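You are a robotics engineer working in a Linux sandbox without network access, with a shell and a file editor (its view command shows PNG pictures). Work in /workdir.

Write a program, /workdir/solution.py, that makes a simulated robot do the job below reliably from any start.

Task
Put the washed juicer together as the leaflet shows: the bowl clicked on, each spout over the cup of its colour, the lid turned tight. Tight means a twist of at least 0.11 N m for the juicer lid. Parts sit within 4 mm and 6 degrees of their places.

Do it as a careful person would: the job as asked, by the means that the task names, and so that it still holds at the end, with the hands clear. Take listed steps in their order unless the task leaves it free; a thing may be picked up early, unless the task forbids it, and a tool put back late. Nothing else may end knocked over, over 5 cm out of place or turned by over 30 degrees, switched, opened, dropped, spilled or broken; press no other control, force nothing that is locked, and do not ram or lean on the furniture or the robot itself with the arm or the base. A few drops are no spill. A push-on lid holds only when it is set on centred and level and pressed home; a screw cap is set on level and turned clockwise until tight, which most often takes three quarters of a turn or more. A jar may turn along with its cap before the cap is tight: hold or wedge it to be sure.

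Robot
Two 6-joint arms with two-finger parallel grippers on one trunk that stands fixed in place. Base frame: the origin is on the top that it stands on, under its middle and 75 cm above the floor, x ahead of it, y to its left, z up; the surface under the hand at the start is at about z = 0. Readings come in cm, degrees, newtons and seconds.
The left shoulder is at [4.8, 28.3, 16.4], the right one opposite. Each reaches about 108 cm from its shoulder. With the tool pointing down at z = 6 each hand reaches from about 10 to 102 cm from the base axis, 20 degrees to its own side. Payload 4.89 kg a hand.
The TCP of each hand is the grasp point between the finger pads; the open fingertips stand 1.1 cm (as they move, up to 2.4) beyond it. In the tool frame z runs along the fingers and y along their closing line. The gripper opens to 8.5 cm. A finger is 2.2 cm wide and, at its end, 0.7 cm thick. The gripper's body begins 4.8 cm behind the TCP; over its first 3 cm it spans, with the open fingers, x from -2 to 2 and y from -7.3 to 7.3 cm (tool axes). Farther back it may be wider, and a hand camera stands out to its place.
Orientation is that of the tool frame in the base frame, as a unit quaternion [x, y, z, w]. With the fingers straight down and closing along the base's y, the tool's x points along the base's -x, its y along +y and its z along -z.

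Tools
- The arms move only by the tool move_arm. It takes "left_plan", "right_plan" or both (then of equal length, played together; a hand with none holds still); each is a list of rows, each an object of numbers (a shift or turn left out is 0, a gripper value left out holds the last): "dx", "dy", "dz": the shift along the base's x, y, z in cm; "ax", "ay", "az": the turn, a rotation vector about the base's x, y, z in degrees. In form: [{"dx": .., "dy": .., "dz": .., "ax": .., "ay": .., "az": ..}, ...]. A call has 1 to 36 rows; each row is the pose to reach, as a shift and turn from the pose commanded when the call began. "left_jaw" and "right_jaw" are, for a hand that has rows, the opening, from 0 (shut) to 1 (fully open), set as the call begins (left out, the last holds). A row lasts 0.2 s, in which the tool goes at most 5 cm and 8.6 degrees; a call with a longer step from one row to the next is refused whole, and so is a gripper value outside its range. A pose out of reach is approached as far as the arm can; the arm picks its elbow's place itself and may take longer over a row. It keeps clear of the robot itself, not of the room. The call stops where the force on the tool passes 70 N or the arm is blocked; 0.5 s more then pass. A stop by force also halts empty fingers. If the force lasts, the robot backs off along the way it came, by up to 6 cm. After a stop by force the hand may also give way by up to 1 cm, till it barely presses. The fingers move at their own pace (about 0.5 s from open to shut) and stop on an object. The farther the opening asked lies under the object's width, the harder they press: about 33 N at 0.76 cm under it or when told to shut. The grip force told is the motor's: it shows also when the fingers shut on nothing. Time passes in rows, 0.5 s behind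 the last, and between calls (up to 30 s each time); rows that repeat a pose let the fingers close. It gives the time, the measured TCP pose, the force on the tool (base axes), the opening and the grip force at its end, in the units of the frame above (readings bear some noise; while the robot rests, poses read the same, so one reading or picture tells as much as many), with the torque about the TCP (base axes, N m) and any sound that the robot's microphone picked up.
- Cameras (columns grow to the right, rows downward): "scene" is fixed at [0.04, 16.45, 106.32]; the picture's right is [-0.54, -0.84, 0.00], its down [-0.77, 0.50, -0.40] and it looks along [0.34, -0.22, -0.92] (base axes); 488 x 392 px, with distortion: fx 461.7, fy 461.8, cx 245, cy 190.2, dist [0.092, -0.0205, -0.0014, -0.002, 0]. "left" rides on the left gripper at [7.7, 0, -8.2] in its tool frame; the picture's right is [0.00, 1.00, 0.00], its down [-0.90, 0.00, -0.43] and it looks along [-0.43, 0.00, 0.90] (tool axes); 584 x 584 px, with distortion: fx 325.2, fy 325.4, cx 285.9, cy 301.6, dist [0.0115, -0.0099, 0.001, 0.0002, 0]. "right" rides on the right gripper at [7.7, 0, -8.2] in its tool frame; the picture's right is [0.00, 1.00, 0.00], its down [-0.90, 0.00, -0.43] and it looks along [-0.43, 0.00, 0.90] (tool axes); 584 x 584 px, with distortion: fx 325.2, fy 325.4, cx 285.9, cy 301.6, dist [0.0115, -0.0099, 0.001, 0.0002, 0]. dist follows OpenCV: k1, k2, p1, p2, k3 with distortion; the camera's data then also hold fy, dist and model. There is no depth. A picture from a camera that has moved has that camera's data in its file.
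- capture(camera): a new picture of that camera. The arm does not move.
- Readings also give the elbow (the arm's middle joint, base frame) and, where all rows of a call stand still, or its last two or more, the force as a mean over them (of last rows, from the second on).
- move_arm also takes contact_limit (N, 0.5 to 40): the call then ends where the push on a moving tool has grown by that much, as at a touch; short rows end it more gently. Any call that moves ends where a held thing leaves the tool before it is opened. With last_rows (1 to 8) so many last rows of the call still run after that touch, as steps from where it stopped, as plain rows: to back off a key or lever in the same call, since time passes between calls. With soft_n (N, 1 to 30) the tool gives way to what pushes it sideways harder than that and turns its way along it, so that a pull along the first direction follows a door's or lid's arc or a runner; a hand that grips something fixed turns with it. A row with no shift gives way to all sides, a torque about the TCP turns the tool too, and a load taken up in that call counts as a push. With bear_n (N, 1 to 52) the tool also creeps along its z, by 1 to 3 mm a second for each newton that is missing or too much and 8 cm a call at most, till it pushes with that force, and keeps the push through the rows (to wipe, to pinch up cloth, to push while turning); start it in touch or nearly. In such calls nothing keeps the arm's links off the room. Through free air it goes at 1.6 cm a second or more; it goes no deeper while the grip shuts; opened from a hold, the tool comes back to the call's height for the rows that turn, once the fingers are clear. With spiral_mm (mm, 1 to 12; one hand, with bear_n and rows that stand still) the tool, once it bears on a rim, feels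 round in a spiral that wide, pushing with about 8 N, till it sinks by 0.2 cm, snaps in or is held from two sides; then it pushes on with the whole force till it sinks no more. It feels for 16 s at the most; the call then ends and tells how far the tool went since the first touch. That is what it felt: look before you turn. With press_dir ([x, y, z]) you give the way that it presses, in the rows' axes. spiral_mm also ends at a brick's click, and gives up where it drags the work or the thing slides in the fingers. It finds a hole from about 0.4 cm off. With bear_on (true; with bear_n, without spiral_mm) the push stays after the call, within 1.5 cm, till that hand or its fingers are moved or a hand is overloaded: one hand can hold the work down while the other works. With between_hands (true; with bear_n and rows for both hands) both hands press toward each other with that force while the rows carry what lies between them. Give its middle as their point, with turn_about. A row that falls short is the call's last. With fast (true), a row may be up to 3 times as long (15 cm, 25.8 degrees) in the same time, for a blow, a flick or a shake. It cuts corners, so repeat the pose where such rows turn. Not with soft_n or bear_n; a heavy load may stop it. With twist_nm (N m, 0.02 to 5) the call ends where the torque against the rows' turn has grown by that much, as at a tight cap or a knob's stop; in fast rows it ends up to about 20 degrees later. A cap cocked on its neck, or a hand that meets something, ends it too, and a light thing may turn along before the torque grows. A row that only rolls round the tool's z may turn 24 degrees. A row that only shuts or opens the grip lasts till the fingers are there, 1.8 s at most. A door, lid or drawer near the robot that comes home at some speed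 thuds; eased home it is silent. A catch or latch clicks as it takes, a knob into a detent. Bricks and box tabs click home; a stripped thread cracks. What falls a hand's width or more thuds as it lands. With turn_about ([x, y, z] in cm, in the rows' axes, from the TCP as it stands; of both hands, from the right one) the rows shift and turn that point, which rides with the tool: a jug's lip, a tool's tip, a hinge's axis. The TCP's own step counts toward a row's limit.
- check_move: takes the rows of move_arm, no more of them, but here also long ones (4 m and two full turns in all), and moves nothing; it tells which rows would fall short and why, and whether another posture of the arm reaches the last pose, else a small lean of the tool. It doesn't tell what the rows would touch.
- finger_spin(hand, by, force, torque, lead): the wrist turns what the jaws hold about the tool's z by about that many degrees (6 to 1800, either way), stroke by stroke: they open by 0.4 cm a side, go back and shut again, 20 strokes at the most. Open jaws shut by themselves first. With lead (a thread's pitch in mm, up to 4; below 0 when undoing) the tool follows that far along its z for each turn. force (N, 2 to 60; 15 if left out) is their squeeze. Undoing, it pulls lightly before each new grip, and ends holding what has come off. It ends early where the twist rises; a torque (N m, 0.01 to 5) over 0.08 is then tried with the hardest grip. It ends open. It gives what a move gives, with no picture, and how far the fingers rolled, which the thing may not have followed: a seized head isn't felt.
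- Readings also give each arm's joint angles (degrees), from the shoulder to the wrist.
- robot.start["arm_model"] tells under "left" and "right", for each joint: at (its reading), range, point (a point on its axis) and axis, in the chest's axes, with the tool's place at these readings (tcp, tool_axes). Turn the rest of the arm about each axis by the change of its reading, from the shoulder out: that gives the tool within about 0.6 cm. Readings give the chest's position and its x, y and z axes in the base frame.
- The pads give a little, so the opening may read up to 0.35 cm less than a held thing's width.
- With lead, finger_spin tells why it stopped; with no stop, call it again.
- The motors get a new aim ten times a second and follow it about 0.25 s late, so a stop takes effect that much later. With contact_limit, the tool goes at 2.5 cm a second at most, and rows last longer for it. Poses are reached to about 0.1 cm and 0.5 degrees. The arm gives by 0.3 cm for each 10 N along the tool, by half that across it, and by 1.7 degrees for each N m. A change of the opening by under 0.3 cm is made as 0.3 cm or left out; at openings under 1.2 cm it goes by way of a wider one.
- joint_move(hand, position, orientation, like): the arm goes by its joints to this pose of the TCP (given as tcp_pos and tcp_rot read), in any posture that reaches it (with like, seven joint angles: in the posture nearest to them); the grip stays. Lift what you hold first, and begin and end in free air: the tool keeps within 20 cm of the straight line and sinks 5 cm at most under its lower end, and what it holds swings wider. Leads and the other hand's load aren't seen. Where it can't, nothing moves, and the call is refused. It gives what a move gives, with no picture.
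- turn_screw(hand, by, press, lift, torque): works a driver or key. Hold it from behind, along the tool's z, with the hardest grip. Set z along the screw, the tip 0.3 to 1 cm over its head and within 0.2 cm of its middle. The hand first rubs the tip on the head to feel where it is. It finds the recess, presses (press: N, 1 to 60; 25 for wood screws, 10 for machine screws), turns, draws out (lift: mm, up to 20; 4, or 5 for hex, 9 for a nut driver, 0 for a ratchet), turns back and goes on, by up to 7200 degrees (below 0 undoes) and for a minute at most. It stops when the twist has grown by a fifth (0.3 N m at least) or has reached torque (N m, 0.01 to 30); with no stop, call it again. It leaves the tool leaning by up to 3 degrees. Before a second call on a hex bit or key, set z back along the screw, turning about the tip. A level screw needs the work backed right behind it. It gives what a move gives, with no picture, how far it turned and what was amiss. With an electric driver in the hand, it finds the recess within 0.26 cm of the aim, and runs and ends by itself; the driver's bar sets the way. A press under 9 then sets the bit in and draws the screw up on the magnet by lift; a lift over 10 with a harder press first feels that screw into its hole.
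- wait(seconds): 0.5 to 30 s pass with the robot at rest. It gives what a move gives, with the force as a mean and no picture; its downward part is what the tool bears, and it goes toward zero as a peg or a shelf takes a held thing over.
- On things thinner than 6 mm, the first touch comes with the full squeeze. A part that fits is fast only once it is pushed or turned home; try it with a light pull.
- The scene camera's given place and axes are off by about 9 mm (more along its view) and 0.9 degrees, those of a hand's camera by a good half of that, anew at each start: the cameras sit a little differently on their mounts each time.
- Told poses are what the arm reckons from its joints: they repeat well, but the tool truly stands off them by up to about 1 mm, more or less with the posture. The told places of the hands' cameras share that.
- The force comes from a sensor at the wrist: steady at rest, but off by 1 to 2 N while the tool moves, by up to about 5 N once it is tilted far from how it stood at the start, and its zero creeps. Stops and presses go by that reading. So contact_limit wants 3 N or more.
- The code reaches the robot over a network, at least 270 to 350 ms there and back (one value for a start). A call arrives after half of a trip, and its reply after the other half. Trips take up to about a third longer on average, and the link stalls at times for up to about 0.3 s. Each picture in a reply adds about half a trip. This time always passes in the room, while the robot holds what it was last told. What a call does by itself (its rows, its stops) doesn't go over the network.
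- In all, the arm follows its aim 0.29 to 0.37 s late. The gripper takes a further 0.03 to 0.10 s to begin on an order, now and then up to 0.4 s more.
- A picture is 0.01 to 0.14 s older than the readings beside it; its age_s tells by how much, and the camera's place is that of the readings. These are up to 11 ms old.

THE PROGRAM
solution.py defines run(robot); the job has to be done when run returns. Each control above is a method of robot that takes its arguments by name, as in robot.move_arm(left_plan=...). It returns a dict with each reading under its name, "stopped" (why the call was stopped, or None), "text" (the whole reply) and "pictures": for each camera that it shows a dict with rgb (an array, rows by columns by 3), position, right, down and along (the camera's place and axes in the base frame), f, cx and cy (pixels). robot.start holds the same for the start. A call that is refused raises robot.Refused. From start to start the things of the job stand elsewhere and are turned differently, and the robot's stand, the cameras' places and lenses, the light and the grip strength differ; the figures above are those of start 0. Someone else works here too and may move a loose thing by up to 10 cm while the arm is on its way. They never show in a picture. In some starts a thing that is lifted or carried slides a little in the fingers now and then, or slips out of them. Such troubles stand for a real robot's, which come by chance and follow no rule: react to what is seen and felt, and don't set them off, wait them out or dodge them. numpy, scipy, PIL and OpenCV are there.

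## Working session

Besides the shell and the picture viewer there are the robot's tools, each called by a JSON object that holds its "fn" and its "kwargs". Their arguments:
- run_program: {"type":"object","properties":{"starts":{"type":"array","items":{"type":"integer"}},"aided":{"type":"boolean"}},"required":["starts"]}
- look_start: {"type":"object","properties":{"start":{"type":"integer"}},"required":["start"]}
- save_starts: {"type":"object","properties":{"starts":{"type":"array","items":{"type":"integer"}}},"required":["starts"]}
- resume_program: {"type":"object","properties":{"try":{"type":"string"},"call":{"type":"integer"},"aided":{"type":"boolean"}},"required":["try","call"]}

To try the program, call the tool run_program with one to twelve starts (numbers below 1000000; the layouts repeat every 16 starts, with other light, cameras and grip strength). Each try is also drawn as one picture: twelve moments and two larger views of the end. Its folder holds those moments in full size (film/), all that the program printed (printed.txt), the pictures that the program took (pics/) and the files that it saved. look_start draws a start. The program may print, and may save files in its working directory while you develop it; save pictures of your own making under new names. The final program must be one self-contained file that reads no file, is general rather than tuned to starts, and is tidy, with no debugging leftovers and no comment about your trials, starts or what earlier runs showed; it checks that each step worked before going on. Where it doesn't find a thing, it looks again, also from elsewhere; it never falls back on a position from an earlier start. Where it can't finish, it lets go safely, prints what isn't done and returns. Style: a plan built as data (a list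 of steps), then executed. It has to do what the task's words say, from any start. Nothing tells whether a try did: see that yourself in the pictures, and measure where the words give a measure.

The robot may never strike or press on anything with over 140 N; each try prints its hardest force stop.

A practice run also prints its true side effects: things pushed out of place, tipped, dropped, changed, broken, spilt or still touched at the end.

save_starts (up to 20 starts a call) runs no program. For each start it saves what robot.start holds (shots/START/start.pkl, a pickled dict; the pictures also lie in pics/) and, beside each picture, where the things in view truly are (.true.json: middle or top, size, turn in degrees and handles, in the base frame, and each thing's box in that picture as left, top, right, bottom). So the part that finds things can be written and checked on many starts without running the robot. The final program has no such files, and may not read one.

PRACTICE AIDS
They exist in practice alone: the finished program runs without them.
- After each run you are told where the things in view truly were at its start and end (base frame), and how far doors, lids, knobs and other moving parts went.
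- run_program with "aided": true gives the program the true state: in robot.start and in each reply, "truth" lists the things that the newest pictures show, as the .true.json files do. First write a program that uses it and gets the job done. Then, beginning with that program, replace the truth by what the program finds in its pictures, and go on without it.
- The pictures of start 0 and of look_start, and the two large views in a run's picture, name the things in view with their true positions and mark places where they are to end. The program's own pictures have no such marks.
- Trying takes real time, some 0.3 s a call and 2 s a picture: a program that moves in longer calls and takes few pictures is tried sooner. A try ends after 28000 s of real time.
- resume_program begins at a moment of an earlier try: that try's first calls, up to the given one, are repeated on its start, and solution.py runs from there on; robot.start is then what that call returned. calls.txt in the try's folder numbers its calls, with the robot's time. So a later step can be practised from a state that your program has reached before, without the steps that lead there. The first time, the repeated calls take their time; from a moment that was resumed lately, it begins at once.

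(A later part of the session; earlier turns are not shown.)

View /workdir/runs/027_start97/film.png

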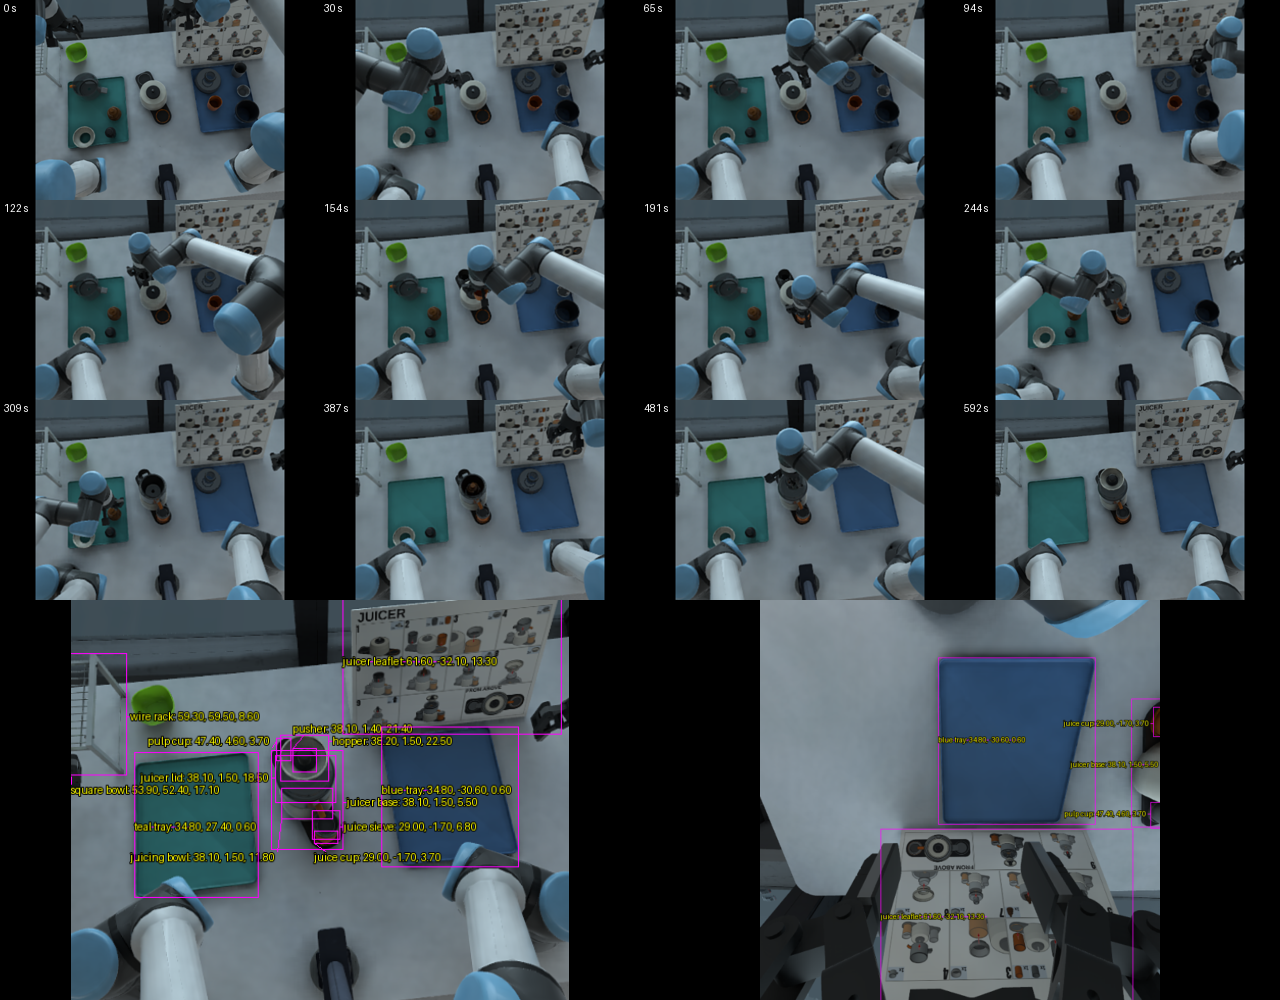

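```bash
cd /workdir; cmp solution.py /tmp/final_v1.py && echo same; wc -l solution.py; ls runs | tail -15
```

```text
same
1120 solution.py
025_start84
026_start64
026_start75
027_start100
027_start101
027_start102
027_start103
027_start104
027_start105
027_start106
027_start107
027_start96
027_start97
027_start98
027_start99
```

```bash
cd /workdir; sed -n 1,420p solution.py
```

```text
"""Puts the washed juicer together in the order of its leaflet.

Every part is round, so it is described by its section and found by laying its edges on the pictures of the hand
cameras. The job is the list PLAN. Each step checks its own outcome by sight, touch or sound, and raises Trouble if
it is not as it should be; the hands are then emptied, and the step is taken up again from what the cameras show.
"""

import copy
import re
from dataclasses import dataclass
from itertools import product

import cv2
import numpy as np
from scipy.optimize import least_squares
from scipy.spatial.transform import Rotation

# ---------------------------------------------------------------- poses (4 x 4 matrices; cm, degrees)

X, Y, Z, TILT_X, TILT_Y, YAW = range(6)


def pose(x=0.0, y=0.0, z=0.0, yaw=0.0, lean=0.0, roll=0.0):
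    T = np.eye(4)
    T[:3, :3] = Rotation.from_euler('ZYX', [yaw, lean, roll], degrees=True).as_matrix()
    T[:3, 3] = x, y, z
    return T


def coordinates(T):
    """The six numbers that pose() makes T from."""
    return np.r_[T[:3, 3], Rotation.from_matrix(T[:3, :3]).as_euler('ZYX', degrees=True)]


def nudged(T, change):
    """T shifted by change[:3] and turned about its own origin by the rotation vector change[3:]."""
    T = T.copy()
    T[:3, :3] = cv2.Rodrigues(np.radians(np.array(change[3:], float)))[0] @ T[:3, :3]
    T[:3, 3] += change[:3]
    return T


def shifted(T, x=0.0, y=0.0, z=0.0):
    return pose(x, y, z) @ T


def moved(T, points):
    return points @ T[:3, :3].T + T[:3, 3]


def inverse(T):
    return np.linalg.inv(T)


def heading(angle):
    return np.array([np.cos(np.radians(angle)), np.sin(np.radians(angle))])


def yaw_of(T):
    return np.degrees(np.arctan2(T[1, 0], T[0, 0]))


def tilt_of(T):
    return np.degrees(np.arccos(np.clip(T[2, 2], -1, 1)))


def apart(A, B):
    return np.linalg.norm(A[:2, 3] - B[:2, 3])


# ---------------------------------------------------------------- shapes


def circle(r, z, x=0.0):
    """Points and tangents of a level circle."""
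    a = np.linspace(0, 2 * np.pi, int(20 + 8 * r), endpoint=False)
    return np.c_[x + r * np.cos(a), r * np.sin(a), 0 * a + z], np.c_[-np.sin(a), np.cos(a), 0 * a]


def line(start, end):
    """Points and tangents of a straight edge."""
    run = np.subtract(end, start)
    length = np.linalg.norm(run)
    steps = np.linspace(0.1, 0.9, int(5 + 1.5 * length))[:, None]
    return start + steps * run, np.tile(run / length, (len(steps), 1))


class Shape:
    """A round body that stands on its origin.

    section: its outline as (radius, height) corners; rims: the corners that show as circles;
    backs: those that show only on the side away from the camera; flanks: the stretches of the
    outline that show as silhouettes; pipes: (start, end, radius) of tubes on it; extra: any other edges.
    """

    def __init__(self, section, rims, backs=(), flanks=(), pipes=(), extra=(), clear=False):
        self.section, self.flanks, self.pipes, self.clear = np.array(section, float), flanks, pipes, clear
        self.radius, self.height = self.section.max(0)
        self.curves = [circle(*rim) for rim in rims] + list(extra)
        self.backs = [circle(*rim) for rim in backs]
        self.solid = np.zeros((260, 140), np.uint8)
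        cv2.fillPoly(self.solid, [np.int32(self.section * 20)], 1)
        self.solid[:, 1:] = cv2.erode(self.solid, np.ones((3, 3)), borderValue=0)[:, 1:]

    def edges(self, eye):
        """Points and tangents of all edges, with the silhouettes as seen from eye."""
        curves = list(self.curves)
        for points, tangents in self.backs:
            away = (points * (eye - points))[:, :2].sum(1) < 0
            curves.append((points[away], tangents[away]))
        for (r0, z0), (r1, z1) in self.flanks:
            grazing = (r0 + (r1 - r0) / (z1 - z0) * (eye[2] - z0)) / (np.hypot(*eye[:2]) + 1e-9)
            for side in (-1, 1) if abs(grazing) < 0.9 else ():
                out = heading(np.degrees(np.arctan2(eye[1], eye[0]) + side * np.arccos(grazing)))
                curves.append(line([*(r0 * out), z0], [*(r1 * out), z1]))
        for start, end, radius in self.pipes:
            out = np.cross(np.subtract(end, start), eye - start)
            out *= radius / np.linalg.norm(out)
            curves += [line(start + side * out, end + side * out) for side in (-1, 1)]
        return [np.vstack(column) for column in zip(*curves)]

    def hides(self, points, eye):
        """Which of the points this body hides from eye."""
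        ray = eye - points
        ray /= np.linalg.norm(ray, axis=1)[:, None]
        nearest = ((np.array([0, 0, self.height / 2]) - points) * ray).sum(1)
        half = np.hypot(self.radius, self.height / 2)
        along = np.maximum(nearest[:, None] + np.arange(-half, half, 0.12), 0.2)
        x, y, z = (np.float32(points[:, [i]] + along * ray[:, [i]]) * 20 for i in range(3))
        return cv2.remap(self.solid, np.hypot(x, y), z, cv2.INTER_NEAREST).any(1)

    def room(self, points):
        """How far the points stay from this body and from the space under it."""
        beyond = np.c_[np.hypot(points[:, 0], points[:, 1]), points[:, 2]][:, None] - self.section
        return np.linalg.norm(beyond.clip(0), axis=2).min()


class Assembly:
    """Several (shape, pose) members that are seen as one body, with its origin at the given pose."""

    clear = False

    def __init__(self, members, origin):
        self.members = [(shape, inverse(origin) @ T) for shape, T in members if shape.curves]
        self.height = max(T[2, 3] + shape.height for shape, T in members)

    def edges(self, eye):
        curves = []
        for shape, T in self.members:
            points, tangents = shape.edges(moved(inverse(T), eye))
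            curves.append((moved(T, points), tangents @ T[:3, :3].T))
        return [np.vstack(column) for column in zip(*curves)]

    def hides(self, points, eye):
        return np.any([shape.hides(moved(inverse(T), points), moved(inverse(T), eye)) for shape, T in self.members], 0)


RING_X = 9.79
BASE = Shape([(0, 0), (6.2, 0), (6.2, 5.5), (5.75, 7.95), (3.1, 7.95), (3.0, 8.7), (0.5, 8.7), (0.5, 11), (0, 11)],
             rims=[(3.08, 7.98)], backs=[(3.04, 8.55)],
             extra=[circle(r, 1.09, x) for r in (2.85, 3.12) for x in (-RING_X, RING_X)]
             + [line((x0, y, 0.54), (x1, y, 0.54)) for x0, x1 in ((-11.5, -5), (5, 9.5)) for y in (-3.99, 3.99)]
             + [line((-13.48, -2, 0.54), (-13.48, 2, 0.54))])
MOTOR = Shape(BASE.section, rims=[(3.08, 7.98), (5.65, 7.9), (6.2, 0.6)], backs=[(3.04, 8.55)],
              flanks=[((6.2, 0.6), (6.2, 5.5))])
PLATE = Shape([(0, 0), (3.8, 0), (3.8, 0.5), (0, 0.5)], rims=[])
CUP = Shape([(0, 0), (2.54, 0), (2.89, 6), (2.67, 6), (2.38, 0.38), (0, 0.38)],
            rims=[(2.54, 0), (2.89, 6), (2.67, 6), (2.38, 0.38)], flanks=[((2.54, 0), (2.89, 6))])
SIEVE = Shape([(0, 0), (2.1, 0), (2.4, 0.85), (2.95, 0.85), (2.95, 2), (2.62, 2), (1.88, 0.3), (0, 0.3)],
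              rims=[(2.94, 0.85), (2.95, 1.99), (2.62, 1.98), (1.88, 0.31)])
BOWL = Shape([(0, 0), (5.45, 0), (5.55, 7.5), (5.17, 7.5), (5.1, 1.4), (0, 1.4)],
             rims=[(5.55, 7.45), (5.17, 7.5), (3.83, 1.42), (4.01, 1.91), (0.69, 1.4)], backs=[(4.27, 1.87)],
             flanks=[((5.45, 0), (5.55, 7.5))], clear=True)
SPOUTS = Shape([(0, 0), (5.55, 0), (5.55, 7.5), (0, 7.5)], rims=[],
               pipes=[((5.7, 0, 2.25), (7.2, 0, 2.05), 0.62), ((7.2, 0, 2.05), (8.3, 0, 1.4), 0.62)],
               extra=[line((-6.1, y, 2.9), (-8.55, y, 2.3)) for y in (-1.23, 1.23)]
               + [line((-8.65, -1.2, 2.2), (-8.65, 1.2, 2.2))])
SPOUT_ROOM = Shape([(0, 0), (1.7, 0), (1.7, 3.2), (0, 3.2)], rims=[])
STRAINER = Shape([(3.26, 0), (3.65, 0), (4.7, 6.1), (4.93, 6.1), (4.93, 7.3), (4.5, 7.3), (4.4, 6.1)],
                 rims=[(3.26, 0), (3.65, 0), (4.93, 6.1), (4.92, 7.29), (4.5, 7.3)], flanks=[((3.65, 0), (4.7, 6.1))])
AUGER = Shape([(0, 0), (3.04, 0), (3.04, 0.45), (1.72, 5.17), (0.82, 5.35), (0.82, 7.4), (0, 7.4)],
              rims=[(3.04, 0), (1.72, 5.17), (0.87, 5.33), (0.81, 7.37)], backs=[(3.05, 0.45)],
              flanks=[((0.82, 5.35), (0.82, 7.4))])
LID = Shape([(0, 0), (6.1, 0), (6.1, 0.76), (5.42, 2.77), (2.26, 2.8), (2.26, 5.6), (2.65, 5.8), (2.65, 6.1),
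             (2.26, 6.1), (2.26, 7.5), (0, 7.5)],
            rims=[(6.1, 0), (6.1, 0.76), (5.42, 2.77), (2.66, 5.8), (2.64, 6.09), (2.26, 7.45), (1.98, 7.46)],
            flanks=[((2.26, 2.9), (2.26, 5.6))])
HOPPER = Shape([(2.3, 0), (2.65, 0), (2.65, 1.1), (4.55, 2.35), (4.56, 3.3), (4.22, 3.3), (4.2, 2.4), (2.28, 1.27)],
               rims=[(2.3, 0.2), (4.52, 2.36), (4.56, 3.27), (4.23, 3.27), (4.2, 2.37), (2.28, 1.27)])
PUSHER = Shape([(0, 0), (1.69, 0), (1.69, 4.75), (2.22, 4.75), (2.22, 5.15), (1.25, 5.15), (1.25, 8), (0, 8)],
               rims=[(1.69, 0.03), (2.22, 4.75), (2.21, 5.15), (1.18, 5.15), (1.05, 8.0)], backs=[(1.27, 7.75)],
               flanks=[((1.69, 0), (1.69, 4.75)), ((1.2, 5.15), (1.27, 7.7))])


def fingertip(width):
    """How far the fingertips stand beyond the TCP at this opening."""
    return 2.4 - 5.715 * (1 - np.sqrt(1 - (width / 11.43 - 0.105) ** 2))


def gripper_blocks(width):
    """The gripper as convex blocks in the hand's frame, each given by its corners."""
    tip, y = fingertip(width), width / 2
    pad = [(1.15, y - 0.05, tip), (1.15, y + 0.8, tip), (1.15, y - 0.05, tip - 3.9), (1.15, y + 1.3, tip - 3.9)]
    links = [(1.4, y + 0.4, tip - 3.7), (1.4, y + 2.0, tip - 3.5), (2.0, y + 0.3, tip - 4.3), (1.4, y + 2.5, tip - 4.2),
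             (1.4, 4.6 + 0.6 * y, -6), (2.0, 0.4 * y, -7)]
    return [np.array([(front * x, side * y, -z) for x, y, z in block for front in (-1, 1)])
            for block in (pad, links) for side in (-1, 1)]


def shows_spout(held):
    """Whether the hand's camera has a spout well in view when the bowl is held at this pose."""
    spouts = moved(held, np.array([(x, 0, 2.0) for x in (-7.3, 7.3)]))
    return abs(min(spouts, key=lambda spout: spout[0])[1]) < 7


def hand_points(width):
    """Points on the outside of the gripper, its camera and the wrist, in the hand's frame."""
    camera = [(x, y, z) for x, z in ((-10, 7.5), (-5.8, 6)) for y in (-2.5, 0, 2.5)]
    return np.vstack(gripper_blocks(width) + [camera] + [circle(4.5, z)[0][::5] for z in (8, 13, 18, 23)])


# ---------------------------------------------------------------- pictures

FINE = (0.15, 0.08, 0.06)


def told_camera(picture):
    T = pose(*picture['position'])
    T[:3, :3] = Rotation.from_matrix(np.array([picture['right'], picture['down'], picture['along']]).T).as_matrix()
    return T


class View:
    """One picture of a hand camera.

    seat is the camera's told pose on the hand, and mount the correction to it, shared by all that camera's views.
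    """

    def __init__(self, picture, width, seat, mount):
        self.told, self.mount = told_camera(picture), mount
        self.hand = self.told @ inverse(seat)
        self.focal = np.array([picture['f'], picture.get('fy', picture['f'])])
        self.centre = np.array([picture['cx'], picture['cy']])
        lens = np.array([[self.focal[0], 0, self.centre[0]], [0, self.focal[1], self.centre[1]], [0, 0, 1]])
        size = picture['rgb'].shape[1::-1]
        maps = cv2.initUndistortRectifyMap(lens, np.array(picture.get('dist', [0.0] * 5)), None, lens, size, cv2.CV_32F)
        rgb = cv2.remap(np.float32(picture['rgb']) / 255, *maps, cv2.INTER_CUBIC, borderMode=cv2.BORDER_REPLICATE)
        self.rgb = cv2.GaussianBlur(rgb.clip(0, 1), (0, 0), 0.7)
        self.tone = np.sqrt(self.rgb + 0.02)

        # How clearly an edge runs through each pixel, and which way, as a vector at twice its angle.
        gx, gy = (cv2.Sobel(self.tone, -1, *order) / 8 for order in ((1, 0), (0, 1)))
        xx, yy, xy = (cv2.GaussianBlur((a * b).sum(2), (0, 0), 1.0) for a, b in ((gx, gx), (gy, gy), (gx, gy)))
        self.faint = 0.004 + 1.5 * np.sqrt(np.percentile(xx + yy, 30))
        self.grain = np.dstack([yy - xx, -2 * xy]) / (xx + yy + self.faint ** 2)[..., None]

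        self.open = np.zeros(size[::-1], np.uint8)
        self.open[4:-4, 4:-4] = 1
        for block in gripper_blocks(width):
            cv2.fillConvexPoly(self.open, cv2.convexHull(np.int32(self.pixels(moved(self.hand, block)))), 0)
        self.open = cv2.erode(self.open, np.ones((5, 5)))
        self.grain *= self.open[..., None]

    def within(self, frame):
        """The same view, with places given in this frame."""
        view = copy.copy(self)
        view.told = inverse(frame) @ self.told
        return view

    def camera(self, change=0.0):
        return self.told @ nudged(np.eye(4), self.mount + change)

    def pixels(self, points, change=0.0):
        seen = moved(inverse(self.camera(change)), points)
        return seen[..., :2] / np.maximum(seen[..., 2:], 0.5) * self.focal + self.centre

    @staticmethod
    def read(image, pixels, how=cv2.INTER_LINEAR):
        return cv2.remap(image, np.float32(pixels).reshape(len(pixels), -1, 2), None, how)

    def in_sight(self, points, bodies=()):
        """Which of the points lie in the picture, hidden neither by the gripper nor by a (shape, pose) of bodies."""
        seen = self.read(self.open, self.pixels(points), cv2.INTER_NEAREST)[:, 0] > 0
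        for shape, T in bodies:
            if seen.any():
                back = inverse(T)
                seen[seen] = ~shape.hides(moved(back, points[seen]), moved(back, self.camera()[:3, 3]))
        return seen

    def outline(self, shape, T):
        """Points and tangents of those edges of the shape at T that it does not hide itself."""
        eye = moved(inverse(T), self.camera()[:3, 3])
        points, tangents = shape.edges(eye)
        keep = shape.clear | ~shape.hides(points, eye)
        return moved(T, points[keep]), tangents[keep] @ T[:3, :3].T

    def agreement(self, points, tangents, shifts):
        """For each shift of these edges, how well the picture's edges run along them (0 to 1)."""
        back = inverse(self.camera())
        seen = np.float32(moved(back, points))[None] + np.float32(shifts @ back[:3, :3].T)[:, None]
        way = np.float32(tangents @ back[:3, :3].T)
        depth = np.maximum(seen[..., 2], 0.5)
        u, v = seen[..., 0] / depth, seen[..., 1] / depth
        du, dv = way[:, 0] - u * way[:, 2], way[:, 1] - v * way[:, 2]
        (fx, fy), (cx, cy) = np.float32(self.focal), np.float32(self.centre)
        u, v = u * fx + cx, v * fy + cy
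        grain = cv2.remap(self.grain, u, v, cv2.INTER_LINEAR)
        match = (grain[..., 0] * (du * du - dv * dv) + grain[..., 1] * 2 * du * dv) / (du * du + dv * dv + 1e-9)
        shown = cv2.remap(self.open, u, v, cv2.INTER_NEAREST).sum(1)
        return match.sum(1) / np.maximum(shown, 0.6 * len(points))

    def edges_across(self, pixels, normals, reach):
        """Offsets and strengths of the edges that cross the normals through these pixels."""
        steps = np.arange(-reach - 1, reach + 1.1, 0.5)
        lines = pixels[:, None] + steps[:, None] * normals[:, None]
        sideways = normals[:, None, ::-1] * (1, -1)
        tone = sum(self.read(self.tone, lines + k * sideways, cv2.INTER_CUBIC) for k in (-1, 0, 1)) / 3
        slope = np.linalg.norm(tone[:, 2:] - tone[:, :-2], axis=2)
        before, here, after = slope[:, :-2], slope[:, 1:-1], slope[:, 2:]
        peak = (here >= before) & (here > after)
        offsets = steps[2:-2] + peak * 0.25 * (before - after) / np.minimum(before - 2 * here + after, -1e-9)
        return offsets, peak * here ** 2 / (here ** 2 + (2.5 * self.faint) ** 2)

    def warmth(self, points):
        """How orange the picture is at these points: about 0 for grey, over 0.3 for orange and brown."""
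        red, _, blue = self.read(self.rgb, self.pixels(points))[:, 0].T
        return (red - blue) / (red + blue + 0.04)


def fit(views, shape, T, free=(X, Y), others=(), spreads=FINE, calibrate=False):
    """Refines the free coordinates of the pose T until the shape's edges lie on those of the views.

    Edges count as far off as the spreads say (cm). With calibrate the camera's mount is refined too.
    Returns the pose and the share of the edges in sight that were found.
    """
    changes = np.eye(12)[list(free) + [6, 7, 8, 9, 10, 11] * calibrate]
    stiffness = np.diag(changes @ ([1, 1, 1, 0.05, 0.05, 0.05] + [1] * 6))
    found = 0.0
    for spread in spreads:
        rates, offsets, strengths, widths = [], [], [], []
        scale = max(view.focal[0] / np.linalg.norm(view.camera()[:3, 3] - T[:3, 3] - T[:3, 2] * shape.height / 2)
                    for view in views)
        for view in views:
            points, tangents = view.outline(shape, T)
            seen = view.in_sight(points, others)
            if seen.sum() < 8:
                continue
            points, pixels = points[seen], view.pixels(points[seen])
            normals = (view.pixels(points + 0.01 * tangents[seen]) - pixels)[:, ::-1] * (1, -1)
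            normals /= np.linalg.norm(normals, axis=1)[:, None] + 1e-12
            own = moved(inverse(T), points)
            varied = [view.pixels(moved(nudged(T, 0.01 * c[:6]), own), 0.01 * c[6:]) for c in changes]
            rates.append(((varied - pixels) * normals).sum(2).T / 0.01)
            offset, strength = view.edges_across(pixels, normals, np.ceil(2.5 * spread * scale + 1))
            offsets.append(offset)
            strengths.append(strength)
            distance = np.linalg.norm(points - view.camera()[:3, 3], axis=1)
            widths.append(np.maximum(spread * view.focal[0] / distance, 0.6))
        if not rates:
            return T, 0.0
        rates, offsets, strengths, widths = map(np.concatenate, (rates, offsets, strengths, widths))
        step = np.zeros(len(changes))
        for _ in range(10):
            pull = strengths * np.exp(-0.5 * ((offsets - (rates @ step)[:, None]) / widths[:, None]) ** 2)
            total = pull.sum(1) + 1e-9
            weight = total / (total + 0.2)
            aim = (pull * offsets).sum(1) / total
            step = np.linalg.solve(rates.T * weight @ rates + stiffness, rates.T @ (weight * aim))
        change = step @ changes
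        T, found = nudged(T, change[:6]), np.minimum(total, 1).mean()
        views[0].mount += change[6:]
    return T, found


def grid(*halves, step):
    """Shifts that fill a box of these half widths."""
    axes = [np.arange(-round(half / step), round(half / step) + 1) * step for half in halves]
    return np.stack(np.meshgrid(*axes, indexing='ij'), -1).reshape(-1, len(halves))


def sweep(view, shape, middle, half, count=4, tile=9.0, step=0.3):
    """The places within half (x, y) of the pose middle where the picture looks most like the shape."""
    shifts = grid(tile / 2, tile / 2, 0, step=step)
    hits = []
    for corner in grid(*half, 0, step=tile):
        T = shifted(middle, *corner)
        if view.in_sight(moved(T, grid(4, 4, 0, step=4) + (0, 0, shape.height / 2))).any():
            points, tangents = view.outline(shape, T)
            score = view.agreement(points[::2], tangents[::2], shifts)
            hits.append((score.max(), shifted(T, *shifts[score.argmax()])))
    best = []
    for score, T in sorted(hits, key=lambda hit: -hit[0]):
        if len(best) < count and all(apart(T, other) > 2 for other in best):
            best.append(T)
    return best


def likeness(view, shape, T, others=()):
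    """How well the picture shows the shape at T (0 to 1), and what share of its edges is in sight."""
    points, tangents = view.outline(shape, T)
    seen = view.in_sight(points, others) if len(points) else np.zeros(1, bool)
    if seen.sum() < 8:
        return 0.0, 0.0
    return float(view.agreement(points[seen], tangents[seen], np.zeros((1, 3)))[0]), seen.mean()


def settle(views, shape, poses, half, others=()):
    """The pose, within half (x, y, z) of one of these poses, where the pictures are most like the shape."""
    shifts = grid(*half, step=0.2)
    best, top = poses[0], 0.0
    for T in poses:
        score = np.zeros(len(shifts))
        for view in views:
            points, tangents = view.outline(shape, T)
            seen = view.in_sight(points, others)
            if seen.sum() >= 8:
                score += view.agreement(points[seen], tangents[seen], shifts)
        if score.max() > top:
            best, top = shifted(T, *shifts[score.argmax()]), score.max()
    return best
```

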